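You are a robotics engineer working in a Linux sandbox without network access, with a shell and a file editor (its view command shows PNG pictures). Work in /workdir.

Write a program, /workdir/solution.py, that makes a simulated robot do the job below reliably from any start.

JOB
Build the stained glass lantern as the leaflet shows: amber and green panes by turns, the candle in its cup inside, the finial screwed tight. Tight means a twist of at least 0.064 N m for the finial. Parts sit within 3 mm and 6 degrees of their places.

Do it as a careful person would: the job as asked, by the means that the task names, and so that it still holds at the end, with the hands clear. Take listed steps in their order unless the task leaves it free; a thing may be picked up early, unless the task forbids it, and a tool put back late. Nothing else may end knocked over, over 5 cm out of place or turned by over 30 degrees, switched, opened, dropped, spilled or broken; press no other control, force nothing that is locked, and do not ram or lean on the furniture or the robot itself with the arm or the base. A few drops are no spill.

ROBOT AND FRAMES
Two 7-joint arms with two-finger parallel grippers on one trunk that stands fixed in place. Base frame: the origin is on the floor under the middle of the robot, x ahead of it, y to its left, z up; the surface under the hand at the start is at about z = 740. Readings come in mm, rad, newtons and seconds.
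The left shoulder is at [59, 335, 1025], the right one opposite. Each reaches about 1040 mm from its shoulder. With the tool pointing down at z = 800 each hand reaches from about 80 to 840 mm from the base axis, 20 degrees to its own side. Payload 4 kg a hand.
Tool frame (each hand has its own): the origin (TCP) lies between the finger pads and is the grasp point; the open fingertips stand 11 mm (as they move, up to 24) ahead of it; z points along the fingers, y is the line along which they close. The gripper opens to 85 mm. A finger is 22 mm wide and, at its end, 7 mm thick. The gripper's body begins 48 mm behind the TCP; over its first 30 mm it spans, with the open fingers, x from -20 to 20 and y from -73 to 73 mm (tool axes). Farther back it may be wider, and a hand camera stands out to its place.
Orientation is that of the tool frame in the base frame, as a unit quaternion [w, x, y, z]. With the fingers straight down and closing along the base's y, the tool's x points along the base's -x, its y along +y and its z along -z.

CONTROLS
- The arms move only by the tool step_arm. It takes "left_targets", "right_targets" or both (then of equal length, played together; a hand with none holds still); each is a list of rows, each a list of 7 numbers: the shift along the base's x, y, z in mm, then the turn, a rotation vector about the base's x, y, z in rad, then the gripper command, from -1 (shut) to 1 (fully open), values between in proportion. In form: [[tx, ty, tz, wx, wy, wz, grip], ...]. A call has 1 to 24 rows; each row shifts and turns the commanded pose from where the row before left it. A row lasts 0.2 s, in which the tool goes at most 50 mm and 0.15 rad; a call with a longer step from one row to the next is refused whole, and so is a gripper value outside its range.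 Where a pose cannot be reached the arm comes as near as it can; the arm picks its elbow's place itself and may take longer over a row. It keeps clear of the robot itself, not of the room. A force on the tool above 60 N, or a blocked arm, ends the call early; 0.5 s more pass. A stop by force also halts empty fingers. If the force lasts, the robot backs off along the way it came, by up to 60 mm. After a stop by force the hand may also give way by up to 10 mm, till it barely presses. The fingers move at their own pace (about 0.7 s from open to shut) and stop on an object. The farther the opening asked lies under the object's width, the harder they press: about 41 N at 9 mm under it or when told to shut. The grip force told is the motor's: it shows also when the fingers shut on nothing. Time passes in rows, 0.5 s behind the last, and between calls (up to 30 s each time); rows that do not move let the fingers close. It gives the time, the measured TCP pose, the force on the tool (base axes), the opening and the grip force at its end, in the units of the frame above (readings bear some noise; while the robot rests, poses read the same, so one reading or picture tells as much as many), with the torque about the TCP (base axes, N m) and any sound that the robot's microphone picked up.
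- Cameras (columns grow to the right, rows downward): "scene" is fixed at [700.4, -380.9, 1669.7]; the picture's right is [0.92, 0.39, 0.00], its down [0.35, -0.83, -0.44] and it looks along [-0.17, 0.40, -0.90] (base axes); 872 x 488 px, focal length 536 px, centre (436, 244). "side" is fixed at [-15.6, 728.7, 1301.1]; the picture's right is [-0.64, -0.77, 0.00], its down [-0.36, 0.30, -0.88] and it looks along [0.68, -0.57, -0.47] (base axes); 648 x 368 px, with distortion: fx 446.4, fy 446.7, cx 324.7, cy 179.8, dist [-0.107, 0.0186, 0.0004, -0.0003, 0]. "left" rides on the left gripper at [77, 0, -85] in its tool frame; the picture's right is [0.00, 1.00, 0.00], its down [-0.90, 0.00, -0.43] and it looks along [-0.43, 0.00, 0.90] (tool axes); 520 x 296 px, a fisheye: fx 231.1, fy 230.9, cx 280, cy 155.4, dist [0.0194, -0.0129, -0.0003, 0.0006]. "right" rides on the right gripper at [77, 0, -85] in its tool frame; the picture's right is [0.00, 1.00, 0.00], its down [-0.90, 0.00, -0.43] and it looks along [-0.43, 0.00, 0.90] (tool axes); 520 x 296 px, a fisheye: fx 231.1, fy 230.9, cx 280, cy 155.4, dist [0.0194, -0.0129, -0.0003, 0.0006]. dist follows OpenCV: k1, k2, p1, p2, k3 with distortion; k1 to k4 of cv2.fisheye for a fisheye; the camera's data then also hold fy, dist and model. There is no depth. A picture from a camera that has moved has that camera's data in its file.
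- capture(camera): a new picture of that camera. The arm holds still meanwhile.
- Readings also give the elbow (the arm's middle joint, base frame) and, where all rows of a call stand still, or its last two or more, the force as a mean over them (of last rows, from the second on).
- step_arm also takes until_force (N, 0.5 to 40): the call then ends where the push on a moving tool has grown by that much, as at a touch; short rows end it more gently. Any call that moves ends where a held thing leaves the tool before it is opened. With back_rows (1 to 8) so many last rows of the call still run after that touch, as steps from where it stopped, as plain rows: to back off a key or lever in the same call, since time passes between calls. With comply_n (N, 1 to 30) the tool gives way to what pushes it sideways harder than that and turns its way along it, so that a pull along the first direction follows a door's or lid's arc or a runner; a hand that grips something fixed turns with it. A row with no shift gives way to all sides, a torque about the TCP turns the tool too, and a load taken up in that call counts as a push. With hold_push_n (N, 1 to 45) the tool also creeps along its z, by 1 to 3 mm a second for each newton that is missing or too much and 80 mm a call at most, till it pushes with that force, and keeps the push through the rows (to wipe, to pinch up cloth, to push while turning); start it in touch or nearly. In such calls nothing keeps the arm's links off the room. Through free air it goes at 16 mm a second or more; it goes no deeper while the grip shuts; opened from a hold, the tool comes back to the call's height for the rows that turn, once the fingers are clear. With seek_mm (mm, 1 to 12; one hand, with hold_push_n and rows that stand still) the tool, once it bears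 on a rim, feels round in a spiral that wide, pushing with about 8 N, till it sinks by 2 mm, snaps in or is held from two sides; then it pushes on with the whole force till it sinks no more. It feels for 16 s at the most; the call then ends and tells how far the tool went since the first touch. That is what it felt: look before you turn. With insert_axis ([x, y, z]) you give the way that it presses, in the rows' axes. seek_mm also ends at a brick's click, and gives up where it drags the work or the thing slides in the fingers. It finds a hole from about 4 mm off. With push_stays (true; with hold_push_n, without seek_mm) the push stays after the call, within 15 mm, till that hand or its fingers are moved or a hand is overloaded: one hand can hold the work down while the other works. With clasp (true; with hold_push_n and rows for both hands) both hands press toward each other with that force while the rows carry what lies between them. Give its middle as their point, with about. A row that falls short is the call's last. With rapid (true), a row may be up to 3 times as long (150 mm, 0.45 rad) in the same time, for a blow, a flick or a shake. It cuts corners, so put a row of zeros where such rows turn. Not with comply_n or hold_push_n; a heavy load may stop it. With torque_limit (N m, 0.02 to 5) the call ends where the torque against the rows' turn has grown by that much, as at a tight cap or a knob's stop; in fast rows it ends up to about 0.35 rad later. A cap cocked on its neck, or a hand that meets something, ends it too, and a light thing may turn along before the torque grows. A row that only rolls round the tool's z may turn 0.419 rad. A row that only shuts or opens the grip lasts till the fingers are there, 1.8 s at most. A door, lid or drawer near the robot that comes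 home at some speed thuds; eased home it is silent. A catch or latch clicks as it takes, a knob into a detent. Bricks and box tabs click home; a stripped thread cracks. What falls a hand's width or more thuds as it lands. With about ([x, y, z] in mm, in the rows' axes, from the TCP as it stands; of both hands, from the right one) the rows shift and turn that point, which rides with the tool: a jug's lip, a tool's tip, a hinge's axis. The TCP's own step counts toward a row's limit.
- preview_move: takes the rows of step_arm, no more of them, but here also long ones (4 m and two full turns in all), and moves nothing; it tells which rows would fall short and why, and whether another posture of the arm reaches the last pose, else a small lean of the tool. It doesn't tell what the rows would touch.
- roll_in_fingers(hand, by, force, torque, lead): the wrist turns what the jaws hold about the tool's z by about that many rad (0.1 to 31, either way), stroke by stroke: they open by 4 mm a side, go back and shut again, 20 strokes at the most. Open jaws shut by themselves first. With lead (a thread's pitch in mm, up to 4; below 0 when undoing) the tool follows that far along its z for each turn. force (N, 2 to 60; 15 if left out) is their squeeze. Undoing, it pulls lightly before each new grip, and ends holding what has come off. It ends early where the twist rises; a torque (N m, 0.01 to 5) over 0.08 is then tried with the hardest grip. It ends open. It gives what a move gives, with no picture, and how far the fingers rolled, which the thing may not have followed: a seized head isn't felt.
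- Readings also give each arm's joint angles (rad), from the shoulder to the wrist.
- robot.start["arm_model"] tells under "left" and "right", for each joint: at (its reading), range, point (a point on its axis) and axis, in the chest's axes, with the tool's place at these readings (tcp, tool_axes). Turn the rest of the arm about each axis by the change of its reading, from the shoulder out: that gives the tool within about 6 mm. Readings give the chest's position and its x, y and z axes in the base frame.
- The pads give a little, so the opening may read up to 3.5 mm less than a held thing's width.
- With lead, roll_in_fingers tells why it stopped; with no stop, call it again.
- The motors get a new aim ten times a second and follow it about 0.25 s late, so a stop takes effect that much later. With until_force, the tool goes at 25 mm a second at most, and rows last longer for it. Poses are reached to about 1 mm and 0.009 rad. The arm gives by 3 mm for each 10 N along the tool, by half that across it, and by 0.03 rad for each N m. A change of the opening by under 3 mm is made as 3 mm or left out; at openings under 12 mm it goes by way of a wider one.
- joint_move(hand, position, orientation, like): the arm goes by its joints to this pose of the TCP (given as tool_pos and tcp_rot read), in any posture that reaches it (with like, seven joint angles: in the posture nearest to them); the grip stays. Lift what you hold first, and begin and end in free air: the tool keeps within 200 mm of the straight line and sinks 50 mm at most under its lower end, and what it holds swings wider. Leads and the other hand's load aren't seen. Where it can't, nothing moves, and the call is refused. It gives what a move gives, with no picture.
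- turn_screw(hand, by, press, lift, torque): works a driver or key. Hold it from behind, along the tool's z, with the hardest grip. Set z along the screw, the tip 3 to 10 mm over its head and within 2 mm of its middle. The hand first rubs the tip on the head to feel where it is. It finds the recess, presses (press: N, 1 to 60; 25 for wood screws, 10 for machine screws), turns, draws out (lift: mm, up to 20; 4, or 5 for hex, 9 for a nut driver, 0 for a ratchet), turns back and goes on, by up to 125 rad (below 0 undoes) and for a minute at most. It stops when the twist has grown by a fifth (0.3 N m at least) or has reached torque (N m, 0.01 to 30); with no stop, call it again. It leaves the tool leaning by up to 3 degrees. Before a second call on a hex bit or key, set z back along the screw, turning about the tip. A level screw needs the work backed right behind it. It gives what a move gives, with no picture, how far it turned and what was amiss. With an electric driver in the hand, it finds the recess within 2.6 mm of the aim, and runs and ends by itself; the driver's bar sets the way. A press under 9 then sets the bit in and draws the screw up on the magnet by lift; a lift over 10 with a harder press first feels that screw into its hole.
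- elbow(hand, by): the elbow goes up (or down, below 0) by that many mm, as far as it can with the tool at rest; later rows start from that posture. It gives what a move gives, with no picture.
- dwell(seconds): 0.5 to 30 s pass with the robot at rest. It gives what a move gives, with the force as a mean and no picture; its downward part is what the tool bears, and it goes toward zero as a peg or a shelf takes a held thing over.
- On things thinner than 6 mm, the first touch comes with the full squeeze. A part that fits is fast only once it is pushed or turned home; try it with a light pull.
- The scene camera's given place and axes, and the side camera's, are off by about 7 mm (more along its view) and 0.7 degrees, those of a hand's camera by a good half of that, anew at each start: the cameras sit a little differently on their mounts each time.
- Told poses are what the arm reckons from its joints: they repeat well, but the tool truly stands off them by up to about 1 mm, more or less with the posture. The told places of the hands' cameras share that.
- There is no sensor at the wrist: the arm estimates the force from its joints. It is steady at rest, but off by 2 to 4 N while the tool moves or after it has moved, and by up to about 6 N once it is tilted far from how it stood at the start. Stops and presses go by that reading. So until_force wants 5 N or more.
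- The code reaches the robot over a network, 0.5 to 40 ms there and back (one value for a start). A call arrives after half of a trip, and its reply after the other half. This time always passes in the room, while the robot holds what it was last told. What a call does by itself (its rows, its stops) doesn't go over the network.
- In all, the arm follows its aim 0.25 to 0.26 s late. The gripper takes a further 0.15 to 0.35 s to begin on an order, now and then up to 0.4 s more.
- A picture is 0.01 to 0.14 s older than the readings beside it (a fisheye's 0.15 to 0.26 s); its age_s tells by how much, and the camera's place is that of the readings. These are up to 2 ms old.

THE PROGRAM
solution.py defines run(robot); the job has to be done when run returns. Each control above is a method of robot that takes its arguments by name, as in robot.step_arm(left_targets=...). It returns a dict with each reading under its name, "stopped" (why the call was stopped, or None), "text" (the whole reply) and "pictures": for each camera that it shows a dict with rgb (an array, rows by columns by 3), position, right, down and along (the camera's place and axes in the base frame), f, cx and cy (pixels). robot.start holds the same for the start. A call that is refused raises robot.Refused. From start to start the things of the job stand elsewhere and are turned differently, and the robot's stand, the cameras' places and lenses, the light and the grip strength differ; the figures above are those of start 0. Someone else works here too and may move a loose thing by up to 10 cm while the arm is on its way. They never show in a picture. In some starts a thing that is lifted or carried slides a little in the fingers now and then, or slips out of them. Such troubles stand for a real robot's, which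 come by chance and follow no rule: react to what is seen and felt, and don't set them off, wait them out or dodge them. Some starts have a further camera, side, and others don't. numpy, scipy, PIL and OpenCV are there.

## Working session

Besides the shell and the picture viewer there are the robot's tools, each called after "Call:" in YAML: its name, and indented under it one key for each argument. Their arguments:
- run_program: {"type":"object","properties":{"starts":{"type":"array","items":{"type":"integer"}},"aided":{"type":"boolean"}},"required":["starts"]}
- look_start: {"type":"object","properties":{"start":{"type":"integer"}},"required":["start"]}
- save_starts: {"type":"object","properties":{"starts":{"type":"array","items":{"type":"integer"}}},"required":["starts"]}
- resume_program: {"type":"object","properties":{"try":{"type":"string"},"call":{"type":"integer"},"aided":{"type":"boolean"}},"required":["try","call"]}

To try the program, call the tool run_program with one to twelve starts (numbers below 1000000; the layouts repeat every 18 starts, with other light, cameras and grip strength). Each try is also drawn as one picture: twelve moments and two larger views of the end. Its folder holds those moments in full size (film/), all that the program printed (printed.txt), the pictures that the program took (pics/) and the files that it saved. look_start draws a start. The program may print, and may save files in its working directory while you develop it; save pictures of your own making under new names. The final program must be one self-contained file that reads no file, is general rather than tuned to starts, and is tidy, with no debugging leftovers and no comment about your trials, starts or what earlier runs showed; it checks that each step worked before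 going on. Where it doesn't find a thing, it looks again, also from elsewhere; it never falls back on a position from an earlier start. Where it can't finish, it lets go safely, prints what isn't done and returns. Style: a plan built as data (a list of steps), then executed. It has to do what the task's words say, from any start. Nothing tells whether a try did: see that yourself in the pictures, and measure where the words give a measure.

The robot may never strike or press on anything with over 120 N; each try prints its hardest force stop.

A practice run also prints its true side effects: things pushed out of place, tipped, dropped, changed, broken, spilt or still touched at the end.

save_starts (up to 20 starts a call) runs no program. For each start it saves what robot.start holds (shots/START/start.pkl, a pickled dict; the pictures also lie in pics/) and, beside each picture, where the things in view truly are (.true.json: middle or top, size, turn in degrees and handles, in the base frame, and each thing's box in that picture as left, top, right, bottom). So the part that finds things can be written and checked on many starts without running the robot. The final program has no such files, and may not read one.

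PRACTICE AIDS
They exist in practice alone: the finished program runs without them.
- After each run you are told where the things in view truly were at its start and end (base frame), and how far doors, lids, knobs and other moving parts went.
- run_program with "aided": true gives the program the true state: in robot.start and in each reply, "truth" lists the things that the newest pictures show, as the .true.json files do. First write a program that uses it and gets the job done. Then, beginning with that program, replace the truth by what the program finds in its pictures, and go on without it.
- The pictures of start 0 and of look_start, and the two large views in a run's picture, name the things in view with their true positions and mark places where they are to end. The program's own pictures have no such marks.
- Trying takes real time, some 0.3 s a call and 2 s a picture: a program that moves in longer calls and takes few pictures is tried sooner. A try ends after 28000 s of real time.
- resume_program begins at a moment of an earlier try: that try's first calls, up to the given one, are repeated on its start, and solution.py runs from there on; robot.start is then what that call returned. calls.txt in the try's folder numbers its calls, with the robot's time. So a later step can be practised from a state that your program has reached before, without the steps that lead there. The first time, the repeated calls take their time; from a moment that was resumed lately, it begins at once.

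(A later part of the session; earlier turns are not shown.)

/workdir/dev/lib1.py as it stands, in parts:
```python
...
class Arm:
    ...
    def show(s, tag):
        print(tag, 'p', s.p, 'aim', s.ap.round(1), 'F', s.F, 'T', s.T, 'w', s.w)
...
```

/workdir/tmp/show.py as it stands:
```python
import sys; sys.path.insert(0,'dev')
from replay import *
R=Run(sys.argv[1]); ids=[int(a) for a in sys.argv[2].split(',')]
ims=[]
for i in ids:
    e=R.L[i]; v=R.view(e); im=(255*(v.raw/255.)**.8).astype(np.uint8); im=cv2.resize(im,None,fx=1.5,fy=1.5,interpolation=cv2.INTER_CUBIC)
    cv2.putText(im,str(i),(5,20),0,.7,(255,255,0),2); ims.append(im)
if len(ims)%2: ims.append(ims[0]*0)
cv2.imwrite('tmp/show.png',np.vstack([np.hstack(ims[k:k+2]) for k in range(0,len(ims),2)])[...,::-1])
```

```bash
cd /workdir; python tmp/show.py runs/046_start3023 12,13; cp tmp/show.png tmp/a.png; python tmp/show.py runs/046_start3028 12,13; python -c "
import cv2,numpy as np
cv2.imwrite('tmp/show.png',np.vstack([cv2.imread('tmp/a.png'),cv2.imread('tmp/show.png')]))"
```

```text
(no output)
```

View /workdir/tmp/show.png

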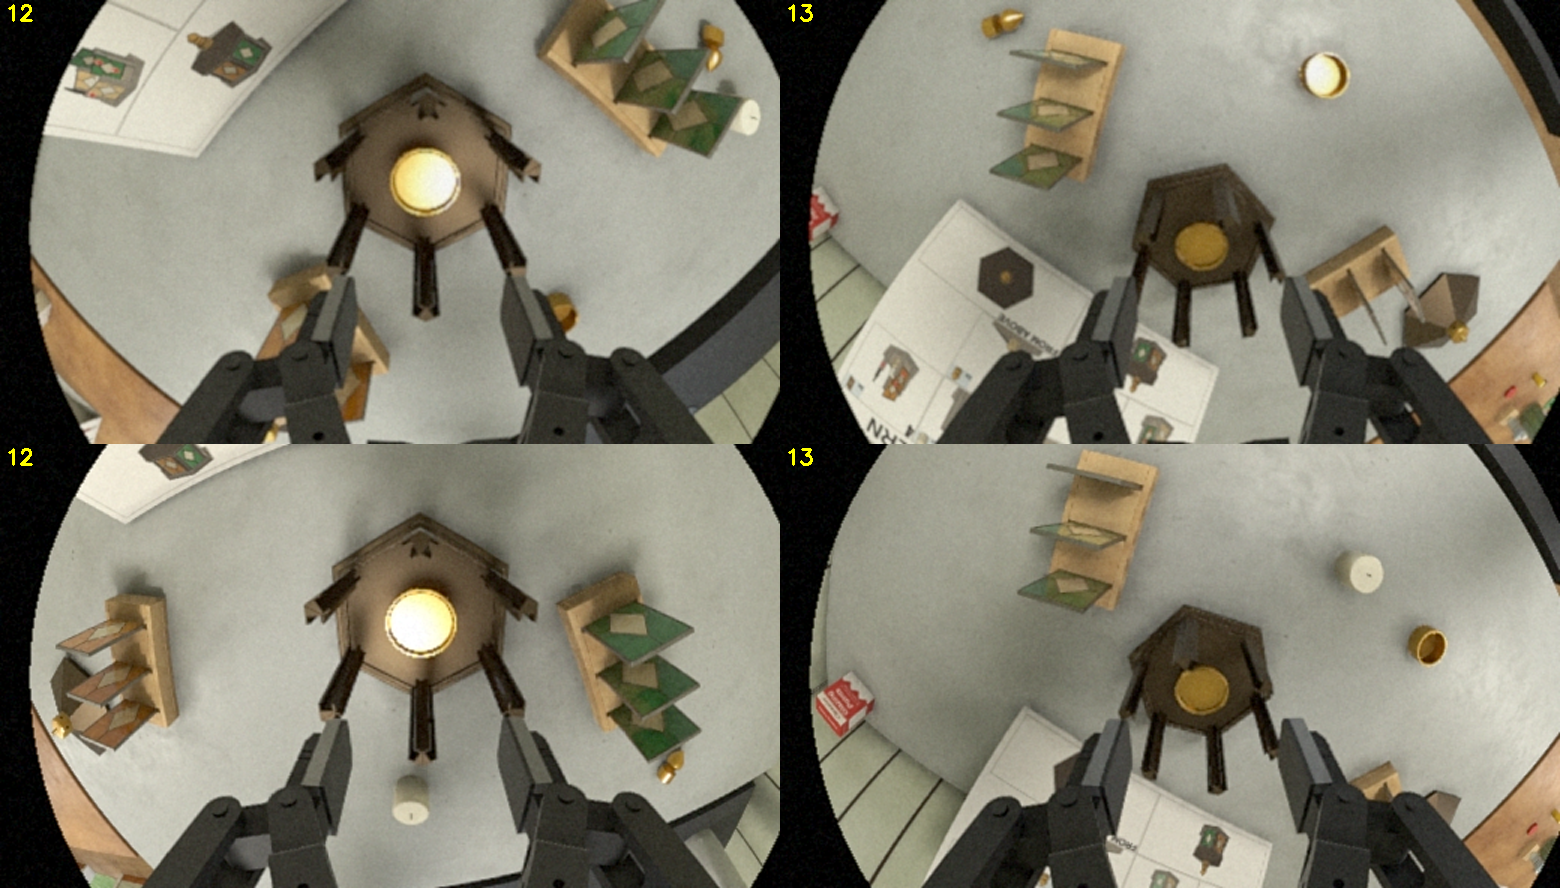

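```bash
cd /workdir; cat build.sh; wc -l src/*; cat src/40_bench.py
```

```text
#!/bin/bash
# build.sh [hook files...]: concatenates the sources into solution.py
cd /workdir && cat src/[0-9]*.py "$@" > solution.py && python -m py_compile solution.py && python -m pyflakes solution.py 2>/dev/null; wc -l solution.py
   77 src/10_geometry.py
  189 src/15_things.py
  188 src/20_arm.py
  355 src/30_vision.py
  242 src/40_bench.py
  640 src/50_job.py
 1691 total


# ---------------------------------------------------------------------------------------- bench

CLEARANCE = 25.0        # between the highest thing and whatever travels over it
SURVEY = [      # from where the whole table is seen: hand, x, y, height and yaw
    ("right", 560, -100, 300, -60), ("right", 560, -330, 300, -150),
    ("right", 420, -330, 220, -250), ("right", 520, -200, 200, -90),
    ("left", 560, 120, 300, 20), ("left", 580, 450, 300, 140),
    ("left", 420, 400, 220, 260), ("left", 520, 250, 200, 90),
]
ASLANT = [(90, -190), (180, 190), (180, -190), (135, -190), (-135, 190)]    # yaw, and how far to the side of a place
# The least quality of a thing: one that was searched for, one that is where it was expected, one in its seat.
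FOUND = {"candle": 0.68, "amber": 0.68, "green": 0.68}      # else 0.55
STILL_THERE = {"candle": 0.6, "cup": 0.42, "amber": 0.44}   # else 0.48
SEATED = {"candle": 0.62, "amber": 0.42, "green": 0.55, "finial": 0.3}      # else 0.48


def gap(points, things):
    """How far each point is from the things, taken as reaching down to the table."""
    least = np.full(len(points), np.inf)
    for solid in (apply(thing.pose, solid.points) for thing in things for solid in thing.solids):
        corners = cv2.convexHull(solid[:, :2].astype(np.float32))[:, 0]
        sides = np.roll(corners, -1, axis=0) - corners
        offsets = points[:, None, :2] - corners
        along = np.clip((offsets * sides).sum(2) / (sides ** 2).sum(1), 0, 1)
        level = norm(offsets - along[..., None] * sides, axis=2).min(1)
        inside = (sides[:, 0] * offsets[..., 1] > sides[:, 1] * offsets[..., 0]).all(1)
        least = np.minimum(least, np.maximum(np.where(inside, -level, level), points[:, 2] - solid[:, 2].max()))
    return least


def at_rest(thing):
    """The thing's pose, set level on the table."""
    return shift(*thing.middle[:2], TABLE_Z) @ turn_z(bearing((thing.pose @ inv(thing.rest))[:3, 0])) @ thing.rest


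def glass_colour(pane, views):
    spots = apply(pane.pose, box((0,), span(17), (70, 80, 90)))[None]
    votes = sum(sample(view.odds, view.project(spots))[0].sum(0) for view in views)
    return max(PANES, key=lambda colour: votes[MATERIALS.index(colour)])


def search(thing, views, area, things):
    """Looks for the thing in the area, at its height if it rides on another. Returns whether it is there."""
    height = thing.pose[2, 3] - TABLE_Z if thing.carrier else 0
    starts = candidates(thing, [shift(z=height) @ pose for pose in rests_all_round(thing.kind)], views, things, area)
    least = FOUND.get(thing.kind, 0.55)
    if thing.kind in PANES:
        return len(views) > 3 and search_pane(thing, starts, views, area, things, least)
    if not refine(thing, starts, on_table, views, things, least):
        return thing.kind == "roof" and len(views) > 3 and refine(thing, starts, anyhow, views, things, 0.7)
    panes = [pane for pane in things if pane.carrier is thing and pane.kind in PANES]
    if panes:
        scores = []
        for _ in range(360 // SYMMETRY[thing.kind]):
            thing.pose = thing.pose @ turn_z(SYMMETRY[thing.kind])
            scores.append((sum(quality(pane, views, things) for pane in panes), len(scores), thing.pose))
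        thing.pose = max(scores)[2]
    return True


def search_pane(pane, starts, views, area, things, least):
    """Looks for a pane that rests on the table or leans on something. Its axes are taken to point upwards."""
    level = refine(pane, starts, on_table, views, things, least)
    starts = [pane.pose, *(tumbled(pane, views, things, area, seed) for seed in range(3))]
    tilted = refine(pane, starts, anyhow, views, things, max(level + 0.04, least - 0.04))
    pane.pose = max(same_pane(pane.pose), key=lambda pose: pose[2, :3].sum())
    if norm(apply(at_rest(pane) - pane.pose, pane.corners), axis=1).max() < 8:
        pane.pose = at_rest(pane)
    return level or tilted


class Bench:
    """Knows where the things are, looks for them, and takes the hands over them."""

    def __init__(self, robot):
        self.robot = robot
        self.left, self.right = self.arms = Arm(robot, "left"), Arm(robot, "right")
        self.things = []
        self.setbacks = 0       # in the present step

    def all(self, *kinds):
        return [thing for thing in self.things if thing.kind in kinds]

    def the(self, kind):
        return self.all(kind)[0]

    def besides(self, carrier):
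        """All things but this one and those that ride on it; carrier may be an arm too."""
        return [thing for thing in self.things if thing is not carrier and not thing.rides_on(carrier)]

    def other(self, arm):
        return self.left if arm is self.right else self.right

    def by_distance(self, point):
        return sorted(self.arms, key=lambda arm: arm.distance(point))

    def over(self, arm, pose):
        """The pose, raised till the hand and its load clear everything."""
        top = max([TABLE_Z + 115] + [apply(thing.pose, thing.corners)[:, 2].max() for thing in self.besides(arm)])
        load = [apply(arm.held.seat, arm.held.corners)] if arm.held else []
        hang = -(np.vstack([hand_points(12), *load]) @ pose[2, :3]).min()
        return arm.within_reach(at_height(pose, max(top + hang + CLEARANCE, pose[2, 3])))

    def rise(self, arm):
        goal = self.over(arm, arm.pose)
        if goal[2, 3] > arm.pose[2, 3] + 3:
            arm.move(goal)

    def park(self, arm):
        if norm((place(arm.pose) - place(PARKED[arm.side]))[:2]) > 40:
            self.rise(arm)
            arm.tuck_elbow()
            arm.move(self.over(arm, PARKED[arm.side]))
            arm.tuck_elbow()

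    def make_way(self, arm):
        """Gets an arm ready to travel, and parks the other one."""
        self.park(self.other(arm))
        arm.tuck_elbow()
        if arm.is_twisted() and not arm.held:
            self.rise(arm)
            arm.move(pointing_down(480, 200 * arm.sign, TABLE_Z + 320, 180))
            arm.untwist()

    def travel(self, arm, pose):
        self.make_way(arm)
        self.rise(arm)
        arm.move(self.over(arm, pose))

    def look(self, arm):
        arm.rest()
        return View(arm, self.robot.capture(camera=arm.side)["pictures"][arm.side])

    def look_from(self, side, x, y, height, yaw):
        arm = getattr(self, side)
        self.travel(arm, pointing_down(x, y, TABLE_Z + height, yaw))
        return self.look(arm)

    def look_at(self, point, height, yaw, back=0, aside=0):
        """A picture of a place by the nearer hand. Its yaw counts from the direction in which the arm reaches."""
        arm = self.by_distance(point)[0]
        yaw += bearing(point - arm.shoulder) + 15 * (self.setbacks % 3 - 1)
        spot = point - apply(turn_z(yaw), [back, aside, 0])
        x, y, _ = arm.shoulder + (spot - arm.shoulder) * np.clip(1, *np.divide((380, 620), arm.distance(spot)))
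        return self.look_from(arm.side, x, max(y, WALL_SIDE + 100), height, yaw)

    def views_of(self, point, height):
        """Four pictures of a place: the first by a hand that is near by, if there is one, the others from around."""
        arm = min(self.arms, key=lambda arm: norm(place(arm.pose) - point))
        near_by = norm((place(arm.pose) - point)[:2]) < 220
        if near_by:
            self.rise(arm)
            yield self.look(arm)
        for yaw in (75, 180, -75, 130)[:4 - near_by]:
            yield self.look_at(point, height, yaw, back=height / 3)

    def survey(self):
        """Finds all things, and how the cameras sit on their mounts."""
        self.things = []
        aside = 25 * (-1) ** self.setbacks * (self.setbacks > 0)
        views = [self.look_from(side, x - 15 * self.setbacks, y, height, yaw + aside)
                 for side, x, y, height, yaw in SURVEY]
        hands = {view.hand: (UPRIGHT, (0,) * 6) for view in views}
        adjust(hands, views, [], (10, 6, 3, 1.5), (4, 4, 8, 0.3, 0.3, 0.3))
        for kinds in (("frame", "roof", "rack", "rack"), ("cup", "finial", "candle")):
            for kind in kinds:
                thing = Thing(kind, UPRIGHT)
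                panes = [Thing("amber", slot, thing) for slot in SLOTS if kind == "rack"]
                if not search(thing, views, WORKSPACE, self.things + panes):
                    raise Setback(f"no {kind} is seen")
                self.things += [thing, *(Thing(glass_colour(pane, views), pane.seat, thing) for pane in panes)]
            loose = {thing: on_table(thing) for thing in self.things if thing.carrier is None}
            adjust(loose, views, self.things, (4, 2, 1.5), (2, 2, 3, 0.4, 0.4, 0.4))
        if len(self.all("green")) != 3:
            raise Setback("three panes of each colour are not seen")

    def refit(self, thing, views):
        """Corrects the pose of a resting thing. Returns whether it is about where it was expected."""
        starts, play = [thing.pose], in_slot if thing.kind in PANES and thing.carrier else on_table
        if thing.carrier in self.all("rack"):
            slot = thing.carrier.pose @ min(SLOTS, key=lambda slot: norm(place(slot) - place(thing.seat)))
            starts += [slot @ pose for pose in IN_SLOT]
        return refine(thing, starts, play, views, self.things, STILL_THERE.get(thing.kind, 0.48) + thing.doubt)

    def stands_proud(self, thing, views):
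        """How far a fitted thing is seen above its seat; None if it is not seen there."""
        seat = thing.seat
        self.refit(thing.carrier, views)
        starts = [shift(z=height) @ thing.pose for height in (0, 8, 16)]
        seen = refine(thing, starts, in_seat, views, self.things, SEATED.get(thing.kind, 0.48))
        offset, thing.seat = place(thing.seat) - place(seat), seat
        return offset[2] if seen and norm(offset[:2]) < 4.5 and offset[2] > -7.5 else None

    def is_there(self, thing, views):
        if thing.carrier not in self.all("frame", "roof"):
            return self.refit(thing, views)
        if thing.kind == "cup":     # from steeply above, its empty socket has the same outline
            views = [view for view in views if view.slant(thing.middle) > 27]
        return self.stands_proud(thing, views) is not None

    def find(self, thing, homes=()):
        """Searches for a thing near its last place and then everywhere; what it rides on has moved with it.
        homes are the likely seats of a thing that has got away, each with its carrier."""
        centre, carrier, seat = thing.middle, thing.carrier, thing.seat
        near = np.clip(centre[:2, None] + [-160, 160], WORKSPACE[:, :1], WORKSPACE[:, 1:])
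        others, views = self.besides(carrier) if carrier else self.things, []
        aslant = (self.look_at(centre, 170, yaw, aside=aside) for yaw, aside in ASLANT)
        for view in itertools.chain(self.views_of(centre, 260), aslant, (self.look_from(*stop) for stop in SURVEY)):
            views.append(view)
            for thing.carrier, thing.seat in homes:
                if self.is_there(thing, views[:4]):
                    return
            thing.carrier, thing.seat = carrier, seat
            if search(thing, views, near if len(views) <= 4 + len(ASLANT) else WORKSPACE, others):
                if carrier:
                    carrier.pose, thing.seat = thing.pose @ inv(seat), seat
                return
        thing.carrier, thing.seat = homes[-1] if homes else (carrier, seat)
        raise Setback(f"the {thing.name} is not found")

    def track_down(self, thing, homes):
        """Finds a thing that has got away, in one of its homes or on the table."""
        thing.carrier, thing.seat = None, shift(*thing.middle[:2], TABLE_Z)
        self.find(thing, homes)

    def locate(self, thing, view):
        """Corrects the pose of a resting thing. If it is not seen there, finds it and raises a Setback."""
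        racked = thing.carrier in self.all("rack")
        if racked:
            self.locate(thing.carrier, view)
        if self.refit(thing, [view]):
            return
        expected = thing.middle
        if racked:
            self.track_down(thing, [(thing.carrier, thing.seat)])
        else:
            self.find(thing)
        if norm(thing.middle - expected) < 8:
            thing.doubt = max(thing.doubt - 0.1, -0.2)
        raise Setback(f"the {thing.name} was not seen where it was expected")
```

```bash
cd /workdir; cat src/50_job.py
```

```text
# ------------------------------------------------------------------------------------------ job

GRIP = {        # the width that the fingers hold, and the height of the TCP over the upright thing's foot
    "cup": (44.0, 30.0), "candle": (37.5, 45.5), "amber": (56.0, 102.0), "green": (56.0, 102.0),
    "roof": (32.0, 68.0), "finial": (24.5, 29.0), "frame": (14.5, 114.0),
}
APPROACH = 45.0         # from this far above a grip the hand feels its way
BEHIND = 40.0           # how far behind a thing's middle the fingers come down to push it
LOW_CARRY = 40.0        # the height over the table at which a flat pane is carried
MEETING = np.array([400, 30, TABLE_Z])      # the best place for a pane to change hands
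POST_HEIGHT = 115.0
SCREWED_HOME = 64.0     # the height of the finial's foot on the roof
THREAD = 6.0            # by how much it is higher before it is turned
PITCH = 1.0
TIGHT = 0.15            # N m


def girth(thing):
    return GRIP[thing.kind][0]


def opening(thing):
    return girth(thing) + (16 if thing.kind in PANES else 21)


def grips(thing, leans=(0,)):
    """The ways to take a thing from above: a cost and the tool's pose in the thing's frame."""
    width, height = GRIP[thing.kind]
    if thing.kind == "frame":
        ways = [(0, turn_z(30 + face) @ pointing_down(53.8, side, height, yaw))
                for face in range(0, 360, 60) for side in span(30) for yaw in span(90)]
    elif thing.rest is UPRIGHT and thing.kind in PANES:
        ways = [(0, pointing_down(0, 0, height, yaw)) for yaw in (0, 180)]
    elif thing.rest is UPRIGHT:
        ways = [(0, pointing_down(0, 0, height, yaw)) for yaw in range(0, 360, 15)]
    elif thing.kind in PANES:
        ways = [(cost + along / 4, turn_y(90) @ pointing_down(-50, 0, fingertip(width) - depth, yaw) @ shift(along))
                for along in (0, 20) for cost, depth in ((0, 2.5), (6, 0)) for yaw in (0, 180)]
    else:
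        along, depth = 0.43 * thing.corners[:, 2].max(), min(thing.rest[2, 3] - 1.7, 14)
        ways = [(0, turn_y(90) @ pointing_down(-along, 0, fingertip(width) - depth, yaw)) for yaw in (0, 180)]
    return [(cost + abs(lean) / 2, leaning(pose, lean)) for cost, pose in ways for lean in leans
            if is_steep(thing.pose @ leaning(pose, lean))]


def leaning(tool, angle):
    """The tool's pose, leant about the line between the pads, and drawn back if the fingertips would dip much."""
    return tool @ shift(z=12) @ turn_y(angle) @ shift(z=-12 - max(abs(angle) - 15, 0) / 6)


def is_steep(tool):
    """Whether the hand points well downwards, and its camera is not underneath."""
    return tool[2, 2] < -0.65 and tool[2, 0] > -0.55


def slant_grip(thing):
    """The grip from 45 degrees that clears the table both while the thing lies and when it stands."""
    over_axis = 10 - LYING[thing.kind][2, 3]
    tips = turn_y(90) @ pointing_down(-9.5, 0, over_axis, 180) @ turn_y(45)
    return tips @ shift(z=-fingertip(GRIP[thing.kind][0]))


def stood_up(pose):
    """Where a thing that lies in this pose comes to stand when it is tipped onto its foot."""
    return shift(*apply(pose, [0, 0, 23])[:2], TABLE_Z) @ turn_z(bearing(-pose[:3, 2]))


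def pane_seat(face):
    return turn_z(30 + 60 * face) @ shift(56, 0, 14)


class Hands(Bench):
    """Takes things, carries them, and puts them down or into their seats."""

    def __init__(self, robot):
        super().__init__(robot)
        self.origin = self.goal = None      # the carrier and the seat that the held thing left, and is bound for

    def holder(self):
        return next((arm for arm in self.arms if arm.held), None)

    def room(self, thing, tools):
        """The least gap between the open hand in these poses and the other things."""
        points = np.vstack([apply(tool, hand_points(opening(thing))) for tool in tools])
        return gap(points, [other for other in self.things if other is not thing]).min()

    def choose_grip(self, thing, arms, ways):
        """The arm and the grip that are in reach and leave the hand the most room."""
        options = []
        for (rank, arm), (cost, grip) in itertools.product(enumerate(arms), ways):
            tool = thing.pose @ grip
            halfway = shift(*(place(self.over(arm, tool)) - place(tool)) * [0.4, 0.4, 0.5]) @ tool
            room = self.room(thing, [tool, halfway])
            _, rightmost, lowest = apply(tool, hand_points(girth(thing))).min(0)
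            cost += 6 * rank - min(room, 20) + 3 * tool[0, 0] + arm.strain(tool) + max(WALL_SIDE - rightmost, 0) / 4
            if room > 1 and lowest > TABLE_Z - 1.5:
                options.append((cost, len(options), arm, grip))
        for _, _, arm, grip in sorted(options):
            tool = thing.pose @ grip
            self.make_way(arm)
            if arm.can_pass([self.over(arm, tool), shift(z=APPROACH) @ tool, tool]):
                return arm, grip
        thing.awkward = True
        raise Setback(f"no hand can get at the {thing.name}")

    def grasp(self, thing, arms, ways):
        """Shuts a hand on the thing, which is looked at afresh on the way. Returns that arm."""
        arm, grip = self.choose_grip(thing, arms, ways)
        self.travel(arm, thing.pose @ grip)
        arm.jaws(opening(thing))
        self.locate(thing, self.look(arm))
        if (thing.pose @ grip)[2, 3] + APPROACH < arm.pose[2, 3] - 20:
            arm.move(shift(z=APPROACH) @ thing.pose @ grip, step=20)
            self.locate(thing, self.look(arm))
        self.pinch(arm, thing, thing.pose @ grip)
        off_centre = (inv(arm.pose) @ thing.pose @ grip)[1, 3]
        thing.pose = shift(*-off_centre * arm.pose[:3, 1]) @ thing.pose
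        self.refit(thing, [self.look(arm)])
        self.origin, self.goal = (thing.carrier, thing.seat), None
        thing.hand_over(arm)
        arm.held = thing
        return arm

    def pinch(self, arm, thing, tool):
        """Lowers the open hand to this pose and shuts it on the thing."""
        thing.awkward = True
        arm.settle(shift(z=APPROACH) @ tool)
        if arm.feel(place(tool) - place(arm.pose), force=8) and arm.pose[2, 3] > tool[2, 3] + 4:
            raise Setback(f"the fingers met something at the {thing.name}")
        arm.jaws(girth(thing) - 12)
        if abs(arm.width - girth(thing)) > 3.5:
            arm.jaws(opening(thing))
            thing.doubt += 0.1
            raise Setback(f"the fingers missed the {thing.name}")
        thing.awkward = False

    def lift(self, arm):
        arm.move(shift(z=32) @ arm.pose, step=10)
        if arm.pose[2, 2] > -0.93:
            arm.move(self.over(arm, pointing_down(*place(arm.pose), bearing(arm.pose[:3, 1]) - 90)))
        self.rise(arm)

    def take(self, thing, arms, leans=(0,)):
        arm = self.grasp(thing, arms, grips(thing, leans))
        self.lift(arm)
        return arm

    def has_lost(self, arm):
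        return arm.width < girth(arm.held) - 6

    def look_at_load(self, arm, slides=(0, 7, 14, 21)):
        """Takes a picture and corrects the held thing's pose, for it may have slid by about one of the slides."""
        view, thing = self.look(arm), arm.held
        if self.has_lost(arm):
            raise Setback(f"the {thing.name} slipped out")
        refine(thing, [shift(z=-slide) @ thing.pose for slide in slides], in_hand, [view], self.things, 0.3)
        return view

    def let_go(self, arm, carrier=None, spare=12):
        """Opens the fingers and draws them back. The thing then rides on the carrier."""
        thing, arm.held = arm.held, None
        thing.hand_over(carrier)
        if carrier is None:
            thing.pose = at_rest(thing)
        arm.jaws(girth(thing) + spare)
        arm.move(arm.pose @ shift(z=-30), step=12)

    def lower(self, arm, height):
        """Lowers the hand until it touches, which should be at this height. Returns how far above it stopped."""
        if not arm.feel([0, 0, height + 3 - arm.pose[2, 3]]):
            arm.feel([0, 0, -9], step=1, force=5)
        return arm.pose[2, 3] - height

    def set_down(self, arm, pose):
        """Brings the held thing to a pose on the table."""
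        thing = arm.held
        self.goal = None, pose
        self.look_at_load(arm)
        tool = pose @ inv(thing.seat)
        arm.move(shift(z=min(30, arm.pose[2, 3] - tool[2, 3])) @ tool, step=20)
        if abs(self.lower(arm, tool[2, 3])) > 15:
            raise Setback(f"something is under the {thing.name}")
        arm.feel([0, 0, 1])
        self.let_go(arm, spare=20)

    def spots(self, thing, arms):
        """Free places on the table that the arms reach well, the roomiest first."""
        grid = box(range(370, 600, 20), range(-300, 480, 20), (TABLE_Z,))
        reached = np.all([(arm.distance(grid) > 380) & (arm.leeway(grid) > 0) for arm in arms], axis=0)
        room = gap(grid, self.besides(thing)) - norm(thing.corners[:, :2], axis=1).max()
        order = np.argsort(norm(grid - thing.middle, axis=1) / 50 - np.minimum(room, 90))
        return [grid[k] for k in order if reached[k] and room[k] > 25]

    def carry_to(self, arm, poses):
        """Puts the held thing down in the first of these poses that the hand reaches with room to spare."""
        thing = arm.held
        self.make_way(arm)
        for pose in poses:
            tool = pose @ inv(thing.seat)
            if self.room(thing, [tool]) > 8 and arm.can_pass([self.over(arm, tool), tool]):
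                self.travel(arm, tool)
                return self.set_down(arm, pose)
        raise Setback(f"there is no free place for the {thing.name}")

    def put_aside(self, arm, arms):
        """Stands a hanging pane in the nearest rack, and puts anything else on the table where the arms reach it."""
        thing = arm.held
        if thing.kind in PANES and thing.rest is UPRIGHT:
            rack = min(self.all("rack"), key=lambda rack: arm.distance(rack.middle))
            taken = [place(pane.seat) for pane in self.all(*PANES) if pane.carrier is rack]
            free = [slot for slot in SLOTS if all(norm(place(slot) - other) > 20 for other in taken)]
            return self.insert(arm, rack, [(0, slot @ turn_z(flip)) for slot in free for flip in (0, 180)])
        spots = self.spots(thing, arms)[:12]
        self.carry_to(arm, (shift(*spot) @ turn_z(yaw) @ thing.rest for spot in spots for yaw in range(0, 360, 45)))

    def insert(self, arm, base, seats, deepest=0.0):
        """Lowers the held thing into one of its seats on base and lets go. seats: a cost and a pose in the
        base's frame. The TCP stops at the height deepest, from where the thing is to slide home by itself."""
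        thing = arm.held

        def tool(seat):
            pose = base.pose @ seat @ inv(thing.seat)
            return at_height(pose, max(pose[2, 3], deepest))

        self.make_way(arm)
        for _, seat in sorted(seats, key=lambda entry: entry[0] + arm.strain(tool(entry[1]))):
            hover = self.over(arm, tool(seat))
            if arm.can_pass([hover, at_height(tool(seat), hover[2, 3] - 10), tool(seat)]):
                break
        else:
            raise Setback(f"the {arm.side} hand does not reach the {thing.name}'s seat")
        self.goal = base, seat
        if thing.kind in ("roof", "finial"):    # from above, the roof hides the frame and the finial blends in
            towards_shoulder = np.sign(hover[:3, 1] @ (arm.shoulder - place(hover)))
            self.travel(arm, hover @ shift(y=190 * towards_shoulder))
            self.locate(base, self.look_at_load(arm))
        self.travel(arm, tool(seat))
        for miss in ((0, 0), (0, 0), (1.3, 0), (-1.3, 0), (0, 1.3), (0, -1.3)):
            view = self.look_at_load(arm, slides=()) if thing.kind == "finial" else self.look_at_load(arm)
            if thing.kind != "roof":
                self.locate(base, view)
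            aim = tool(seat) @ shift(*miss)
            above = self.over(arm, aim)[2, 3] - 10
            arm.settle(at_height(aim, above))
            if aim[2, 3] < deepest + 1:
                arm.feel([0, 0, deepest - arm.pose[2, 3]])
                short = arm.pose[2, 3] - deepest
            else:
                short = self.lower(arm, aim[2, 3])
            if short < 3.5:
                arm.feel([0, 0, 1])
                self.let_go(arm, base, spare=8 if thing.kind in PANES else 12)
                thing.seat = seat
                return
            arm.move(at_height(arm.pose, above), step=10)
        raise Setback(f"the {thing.name} does not go into its seat")

    def confirm(self, thing):
        """Checks that a thing sits in its seat, from other sides too if need be; else finds where it is."""
        for view in self.views_of(thing.middle, 180):
            proud = self.stands_proud(thing, [view])
            if proud is not None and proud < 4:
                return
            if proud is not None and thing.kind in PANES:
                self.press_home(thing, view.arm)
        self.track_down(thing, [(thing.carrier, thing.seat)])
        raise Setback(f"the {thing.name} is not seen down in its seat")

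    def press_home(self, pane, arm):
        tool = pointing_down(*apply(pane.pose, [0, 0, 100 + fingertip(0)]), bearing(arm.pose[:3, 1]) - 90)
        self.travel(arm, shift(z=APPROACH) @ tool)
        arm.jaws(0)
        arm.feel([0, 0, tool[2, 3] - arm.pose[2, 3]], force=8)
        self.rise(arm)
        arm.jaws(70)

    def recover(self):
        """Gets the hands clear after a Setback, and finds what may have slipped out of them."""
        for arm in self.arms:
            arm.rest()
            thing = arm.held
            if thing and thing.kind == "frame":
                self.let_go(arm, spare=21)
                self.find(thing)
            elif thing and self.has_lost(arm):
                self.let_go(arm)
                self.track_down(thing, [home for home in (self.goal, self.origin) if home])
            if not (arm.held and thing.kind in PANES and thing.rest is not UPRIGHT):
                self.rise(arm)

    def put_down(self):
        arm = self.holder()
        if arm:
            self.put_aside(arm, [arm])

    def clear_hands(self):
        for arm in self.arms:
            self.park(arm)


class Job(Hands):
    """The steps of the plan. Each may be begun again after a Setback, in whatever state that left."""

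    def __init__(self, robot):
        super().__init__(robot)
        self.screwed = 0.0      # rad by which the finial has been turned onto its stud

    def fetch_frame(self, arms=None, radius=605):
        """Slides the frame round the other things till it is within this radius of the arms' shoulders."""
        arms, frame = arms or self.arms, self.the("frame")
        for _ in range(4):
            if max(arm.distance(frame.middle) for arm in arms) < radius + 10:
                return
            ahead = self.free_path(frame, arms, radius)[-1] - frame.middle[:2]
            ahead = np.append(ahead / norm(ahead), 0) @ frame.pose[:3, :3]
            ways = [(-place(grip) @ ahead / 15, grip) for _, grip in grips(frame)]
< truncated lines 319-362 >
...g, standing, standing @ shift(z=-50)]))

    def lay_for_tipping(self, thing):
        """Lays a thing where and how the left hand can tip it, or else where that hand can take it on."""
        arm = self.holder() or (self.left if self.left.leeway(thing.middle) > -20 else self.right)
        spots = self.spots(thing, [arm, self.left])
        poses = [shift(*spot) @ turn_z(bearing(spot - self.left.shoulder) + side) @ LYING[thing.kind]
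                 for side in (90, -90) for spot in spots]
        good = (pose for pose in poses if all(self.can_tip(thing, shift(x) @ pose) for x in span(10)))
        poses = list(itertools.islice(good, 3)) + poses * (arm is self.right)
        self.carry_to(self.holder() or self.take(thing, [arm], leans=(0, -15, 15)), poses)

    def stand_up(self, thing):
        """Stands a lying thing on its foot, by taking it at a slant and leaning the hand over the other way."""
        arm = self.holder()
        if not arm or arm.pose[2, 2] < -0.85:
            if thing.rest is UPRIGHT:
                return
            for _ in range(3):
                if not self.holder():
                    self.make_way(self.left)
                    if self.can_tip(thing, thing.pose):
                        break
                self.lay_for_tipping(thing)
            arm = self.grasp(thing, [self.left], [(0, slant_grip(thing))])
        pose = stood_up(self.origin[1])
        arm.move(at_height(arm.pose, (pose @ inv(thing.seat))[2, 3] + APPROACH + 10), step=10)
        arm.move(shift(z=APPROACH + 10) @ pose @ inv(thing.seat))
        self.set_down(arm, pose)
        self.locate(thing, self.look(arm))

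    def way_out(self, thing):
        """The level shift that gives a thing the most room, and tips a pane over that is on its edge."""
        others, (_, half, length) = self.besides(thing), thing.corners.max(0)
        rim = apply(thing.pose, box((0,), (-half, 0, half), np.linspace(0, length, 5)))
        ways = rings(24, *((reach, 0) for reach in range(0, 151, 10))).reshape(-1, 24, 3)
        room = gap((ways[..., None, :] + rim).reshape(-1, 3), others).reshape(-1, 24, len(rim)).min(2)
        leeway = np.max([arm.leeway(thing.middle + ways) for arm in self.arms], axis=0)
        free = np.logical_and.accumulate((room > min(room[0, 0] - 2, 3)) & (leeway > min(leeway[0, 0] - 1, -40)))
        worth = np.minimum(room, 60) + np.minimum(leeway, 0) / 4 - norm(ways, axis=2) / 10
        across, sideways, along = np.moveaxis(ways @ thing.pose[:3, :3], 2, 0)
        if thing.kind not in PANES:     # the fingers need room behind it, and it should not roll
            free[1:] &= gap(thing.middle - BEHIND / 10 * ways[1], others) > 14
            worth += (along / 10 - np.abs(sideways) / 2) * (thing.rest is not UPRIGHT)
        elif thing.rest is ON_EDGE:
            worth += np.minimum(np.abs(across), 50)
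        else:                           # down its own slope the fingers would slip
            worth -= np.maximum(across, 0)
        return ways[free][worth[free].argmax()]

    def draw_out(self, thing):
        """Slides a thing into the open with the shut fingers. They press on a pane, and push anything else."""
        way, others = self.way_out(thing), self.besides(thing)
        arm, options = self.by_distance(thing.middle + way / 2)[0], []
        if thing.kind in PANES:
            spots = apply(thing.pose, box((2,), (28,) if thing.rest is ON_EDGE else (-14, 0, 14), range(14, 87, 18)))
        else:
            ahead = way / max(norm(way), 1)
            spots, way = [np.append((thing.middle - BEHIND * ahead)[:2], TABLE_Z + 4)], way + 12 * ahead
        for spot, yaw, lean in itertools.product(spots, range(0, 360, 30), (0, -30, 30)):
            tool = pointing_down(*spot, yaw) @ turn_y(lean) @ shift(9 * np.sign(lean), 0, -fingertip(0))
            room = gap(np.vstack([apply(tool, hand_points(0)) + way * part for part in (0, 0.5, 1)]), others).min()
            if room > -1:
                cost = spot[2] - 2 * min(room, 10) + abs(lean) / 2 - spot @ way / 1000 + arm.strain(tool)
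                options.append((cost, len(options), tool))
        self.make_way(arm)
        for _, _, tool in sorted(options):
            if arm.can_pass([self.over(arm, tool), tool, shift(*way) @ tool]):
                break
        else:
            raise Setback(f"no hand can get at the {thing.name}")
        self.travel(arm, tool)
        arm.jaws(0)
        arm.settle(shift(z=APPROACH) @ tool)
        if thing.kind in PANES:
            self.lower(arm, tool[2, 3])
            arm.play(arm.rows([shift(*way) @ arm.pose], step=6), hold_push_n=8, insert_axis=[0, 0, -1])
        elif not arm.feel([0, 0, -APPROACH]):
            arm.feel(way, force=8)
        self.rise(arm)
        arm.jaws(85)
        thing.pose, thing.awkward = shift(*way) @ at_rest(thing), False
        self.find(thing)

    def low_ways(self, arm, goal):
        """Ways on which the hand carries its flat pane low over the table to the place of a pose, clear of all else."""
        pane, others = arm.held, self.besides(arm)
        load = np.vstack([hand_points(girth(pane)), apply(pane.seat, box((0,), span(28), range(0, 101, 25)))])
        start = shift(z=max(TABLE_Z + LOW_CARRY - pane.middle[2], 0)) @ arm.pose
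        level = turn_z(bearing(-goal[:3, 2])) @ LYING[pane.kind]
        end = shift(*apply(goal, [0, 0, 50])[:2], TABLE_Z + LOW_CARRY) @ level @ inv(pane.seat)
        across = turn_z(bearing(place(end) - place(start)))[:3, 1]
        for detour, turned in itertools.product((0, 80, -80, 160, -160), (start, end)):
            via = shift(*(place(start) + place(end)) / 2 + detour * across - place(turned)) @ turned
            if 270 < via[0, 3] < max(start[0, 3], 660):
                poses = arm.waypoints([start, via, end], step=25, turn=0.3)[0][1:]
                if gap(np.vstack([apply(pose, load) for pose in poses]), others).min() > 2:
                    yield [start, via, end]

    def meeting(self, giver, taker):
        """The poses that take the giver's flat pane to a free place and tip it up, and the taker's grip there."""
        pane = giver.held
        pane.seat = min(same_pane(pane.seat), key=lambda seat: seat[0, 2] + seat[2, 0])     # the foot under the camera
        top = pointing_down(0, 0, GRIP[pane.kind][1], 180)
        spots = MEETING + box((-70, -35, 0, 35, 70), range(-160, 161, 40), (0,))
        spots = sorted(spots, key=lambda spot: 2 * norm(spot - MEETING) + norm(spot - pane.middle))
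        for spot, yaw in itertools.product(spots, (90, 70, 110)):
            pose = shift(*spot) @ turn_z(yaw * giver.sign) @ turn_y(-42) @ shift(z=-50)
            lowest = apply(pose, np.vstack([pane.corners, apply(inv(pane.seat), hand_points(85))]))[:, 2].min()
            pose = shift(z=TABLE_Z + 6 - lowest) @ pose
            give, take = pose @ inv(pane.seat), pose @ top
            if self.room(pane, [give, give @ shift(z=-40), take]) > 10:
                for way in itertools.islice(self.low_ways(giver, pose), 2):
                    if giver.can_pass([*way, give]) and taker.can_pass([self.over(taker, take), take]):
                        return [*way, give], top
        self.let_go(giver)
        pane.awkward = True
        raise Setback(f"there is no free place to pass the {pane.name} on")

    def pass_on(self, pane):
        """Gets a fallen pane upright: one hand takes it flat and tips it up, and the other takes it by its top.
        The hold on a flat pane is slight, so it is kept near the table."""
        if pane.rest is UPRIGHT:
            return
        giver = self.holder() or self.grasp(pane, self.by_distance(pane.middle), grips(pane, (0, -15, 15)))
        taker, self.origin = self.other(giver), None
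        self.park(taker)
        way, top = self.meeting(giver, taker)
        giver.move(*way, step=25)
        taker.move(self.over(taker, pane.pose @ top))
        taker.jaws(opening(pane))
        self.pinch(taker, pane, pane.pose @ top)
        giver.held, taker.held, pane.carrier, pane.seat = None, pane, taker, inv(top)
        giver.jaws(opening(pane))
        giver.move(giver.pose @ shift(z=-40), step=12)
        self.park(giver)
        self.lift(taker)

    def bring_out(self, thing):
        """Gets a thing into the open that cannot be taken from straight above: slides it, or takes it aslant."""
        if self.setbacks % 4 == 3:
            self.find(thing)
        if thing.kind in PANES or self.setbacks % 2 == 0 and thing.kind != "roof":
            self.draw_out(thing)
        else:
            arm = self.take(thing, self.by_distance(thing.middle), leans=(0, -15, 15, -30, 30))
            self.put_aside(arm, [arm])

    def pick(self, thing, reach, leans=(0,)):
        """Gets a thing upright into a hand that has the frame within reach, too. Returns that arm."""
        frame = self.the("frame")
        if thing.carrier is None and (thing.awkward or thing.rest is ON_EDGE):
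            self.bring_out(thing)
        if thing.kind in PANES:
            self.pass_on(thing)
        else:
            self.stand_up(thing)
        if self.holder():
            return self.holder()
        nearest, other = self.by_distance(thing.middle)
        arms = [arm for arm in (nearest, other) if arm.distance(frame.middle) < reach + 10
                and (arm is nearest or arm.distance(thing.middle) < 690)]
        if not arms:
            self.fetch_frame([nearest], reach)
        return self.take(thing, arms or [nearest], leans)

    def fit_round(self, kind, height):
        """Lowers the cup or the candle into the frame, with the fingers between the posts."""
        thing, frame = self.the(kind), self.the("frame")
        if thing.carrier is not frame:
            arm = self.pick(thing, reach=675)
            own = bearing((DOWN @ thing.seat)[:3, 0])
            self.insert(arm, frame, [(0, shift(z=height) @ turn_z(yaw + own)) for yaw in range(0, 360, 60)])
        self.confirm(thing)

    def fit_pane(self, colour, face):
        """Slides a pane down the grooves of a face, as far as the fingers get before the posts."""
        frame, seat = self.the("frame"), pane_seat(face)
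        panes = [pane for pane in self.all(colour)
                 if pane.carrier is not frame or norm(place(pane.seat) - place(seat)) < 10]
        pane = min(panes, key=lambda pane: (        # one that has fallen comes last, when its rack is empty
            pane.carrier is not frame, pane.carrier not in self.arms, pane.awkward, pane.rest is not UPRIGHT,
            pane.carrier is not None, min(arm.distance(pane.middle) for arm in self.arms)))
        if pane.carrier is not frame:
            arm = self.pick(pane, reach=615, leans=(0, -12, 12))
            seats = [seat, seat @ turn_z(180)]
            costs = [10 * ((seat @ inv(pane.seat))[:2, 0] @ seat[:2, 3] > 0) for seat in seats]     # camera outside
            lowest = 11 * abs(pane.seat[0, 2]) + fingertip(arm.width)
            self.insert(arm, frame, list(zip(costs, seats)), deepest=TABLE_Z + POST_HEIGHT + lowest + 1.5)
        self.confirm(pane)

    def fit_roof(self):
        roof, frame = self.the("roof"), self.the("frame")
        if roof.carrier is not frame:
            arm = self.pick(roof, reach=650, leans=(0, -12, 12))
            self.insert(arm, frame, [(0, shift(z=107) @ turn_z(yaw)) for yaw in range(0, 360, 60)])
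        self.confirm(roof)

    def twist_tight(self, arm):
        """Turns the finial between the open fingers; returns whether it no longer gives to the twist."""
        for _ in range(8):
            reply = arm.call("roll_in_fingers", by=20, force=15, torque=TIGHT, lead=PITCH)
            self.screwed += reply["fingers rolled"]
            if reply["fingers rolled"] < 0.2:
                return "torque" in (reply["stopped"] or "")
        return False

    def screw_finial(self):
        """Sets the finial on the stud and turns it till it is down and tight. If it jams sooner, undoes it."""
        finial, roof = self.the("finial"), self.the("roof")
        if finial.carrier is not roof:
            arm, self.screwed = self.pick(finial, reach=650), 0.0
            self.insert(arm, roof, [(0, shift(z=SCREWED_HOME + THREAD) @ turn_z(yaw)) for yaw in range(0, 360, 30)])
        self.confirm(finial)
        arm, grip = self.choose_grip(finial, self.by_distance(finial.middle), grips(finial))
        self.travel(arm, finial.pose @ grip)
        arm.jaws(opening(finial))
        self.locate(roof, self.look(arm))
        arm.settle(shift(z=30) @ finial.pose @ grip)
        if arm.feel([0, 0, -30], force=8):
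            raise Setback("the fingers met something at the finial")
        tight = self.twist_tight(arm)
        if tight and self.screwed < 0.6 * 2 * np.pi * THREAD / PITCH:
            arm.call("roll_in_fingers", by=-self.screwed - 3, force=40, lead=-PITCH)
            tight, self.screwed = False, 0.0
        arm.jaws(opening(finial))
        arm.move(shift(z=50) @ arm.pose, step=12)
        if not tight:
            raise Setback("the finial is not down and tight")
        finial.seat = at_height(finial.seat, SCREWED_HOME)
        self.confirm(finial)


# ----------------------------------------------------------------------------------------- plan

PLAN = [
    ("find the parts", Job.survey, ()),
    ("set the cup into the frame", Job.fit_round, ("cup", 34.0)),
    ("set the candle into the cup", Job.fit_round, ("candle", 37.0)),
    ("bring the frame within reach of both hands", Job.fetch_frame, ()),
    *((f"slide {colour} pane {number} into the frame", Job.fit_pane, (colour, face))
      for colour, faces in (("amber", (0, 2, 4)), ("green", (1, 3, 5))) for number, face in enumerate(faces, 1)),
    ("put the roof on", Job.fit_roof, ()),
    ("screw the finial tight", Job.screw_finial, ()),
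    ("take the hands away", Job.clear_hands, ()),
]
TRIES = 12


def attempt(job, action, *arguments):
    """Runs an action; returns whether it went through."""
    try:
        action(job, *arguments)
        return True
    except (Setback, job.robot.Refused) as setback:
        print("Setback:", setback)
        return False


def carry_out(job, action, arguments):
    """Tries a step again after each setback; after every third, from a fresh grip."""
    for job.setbacks in range(TRIES):
        if attempt(job, action, *arguments):
            return True
        attempt(job, Job.recover)
        if job.setbacks % 3 == 2 and not attempt(job, Job.put_down):
            attempt(job, Job.recover)
    return False


def run(robot):
    job = Job(robot)
    for number, (_, action, arguments) in enumerate(PLAN):
        if not carry_out(job, action, arguments):
            attempt(job, Job.put_down)
            attempt(job, Job.clear_hands)
            print("Not done:", "; ".join(title for title, _, _ in PLAN[number:]))
            return
    print("The lantern is built.")
```

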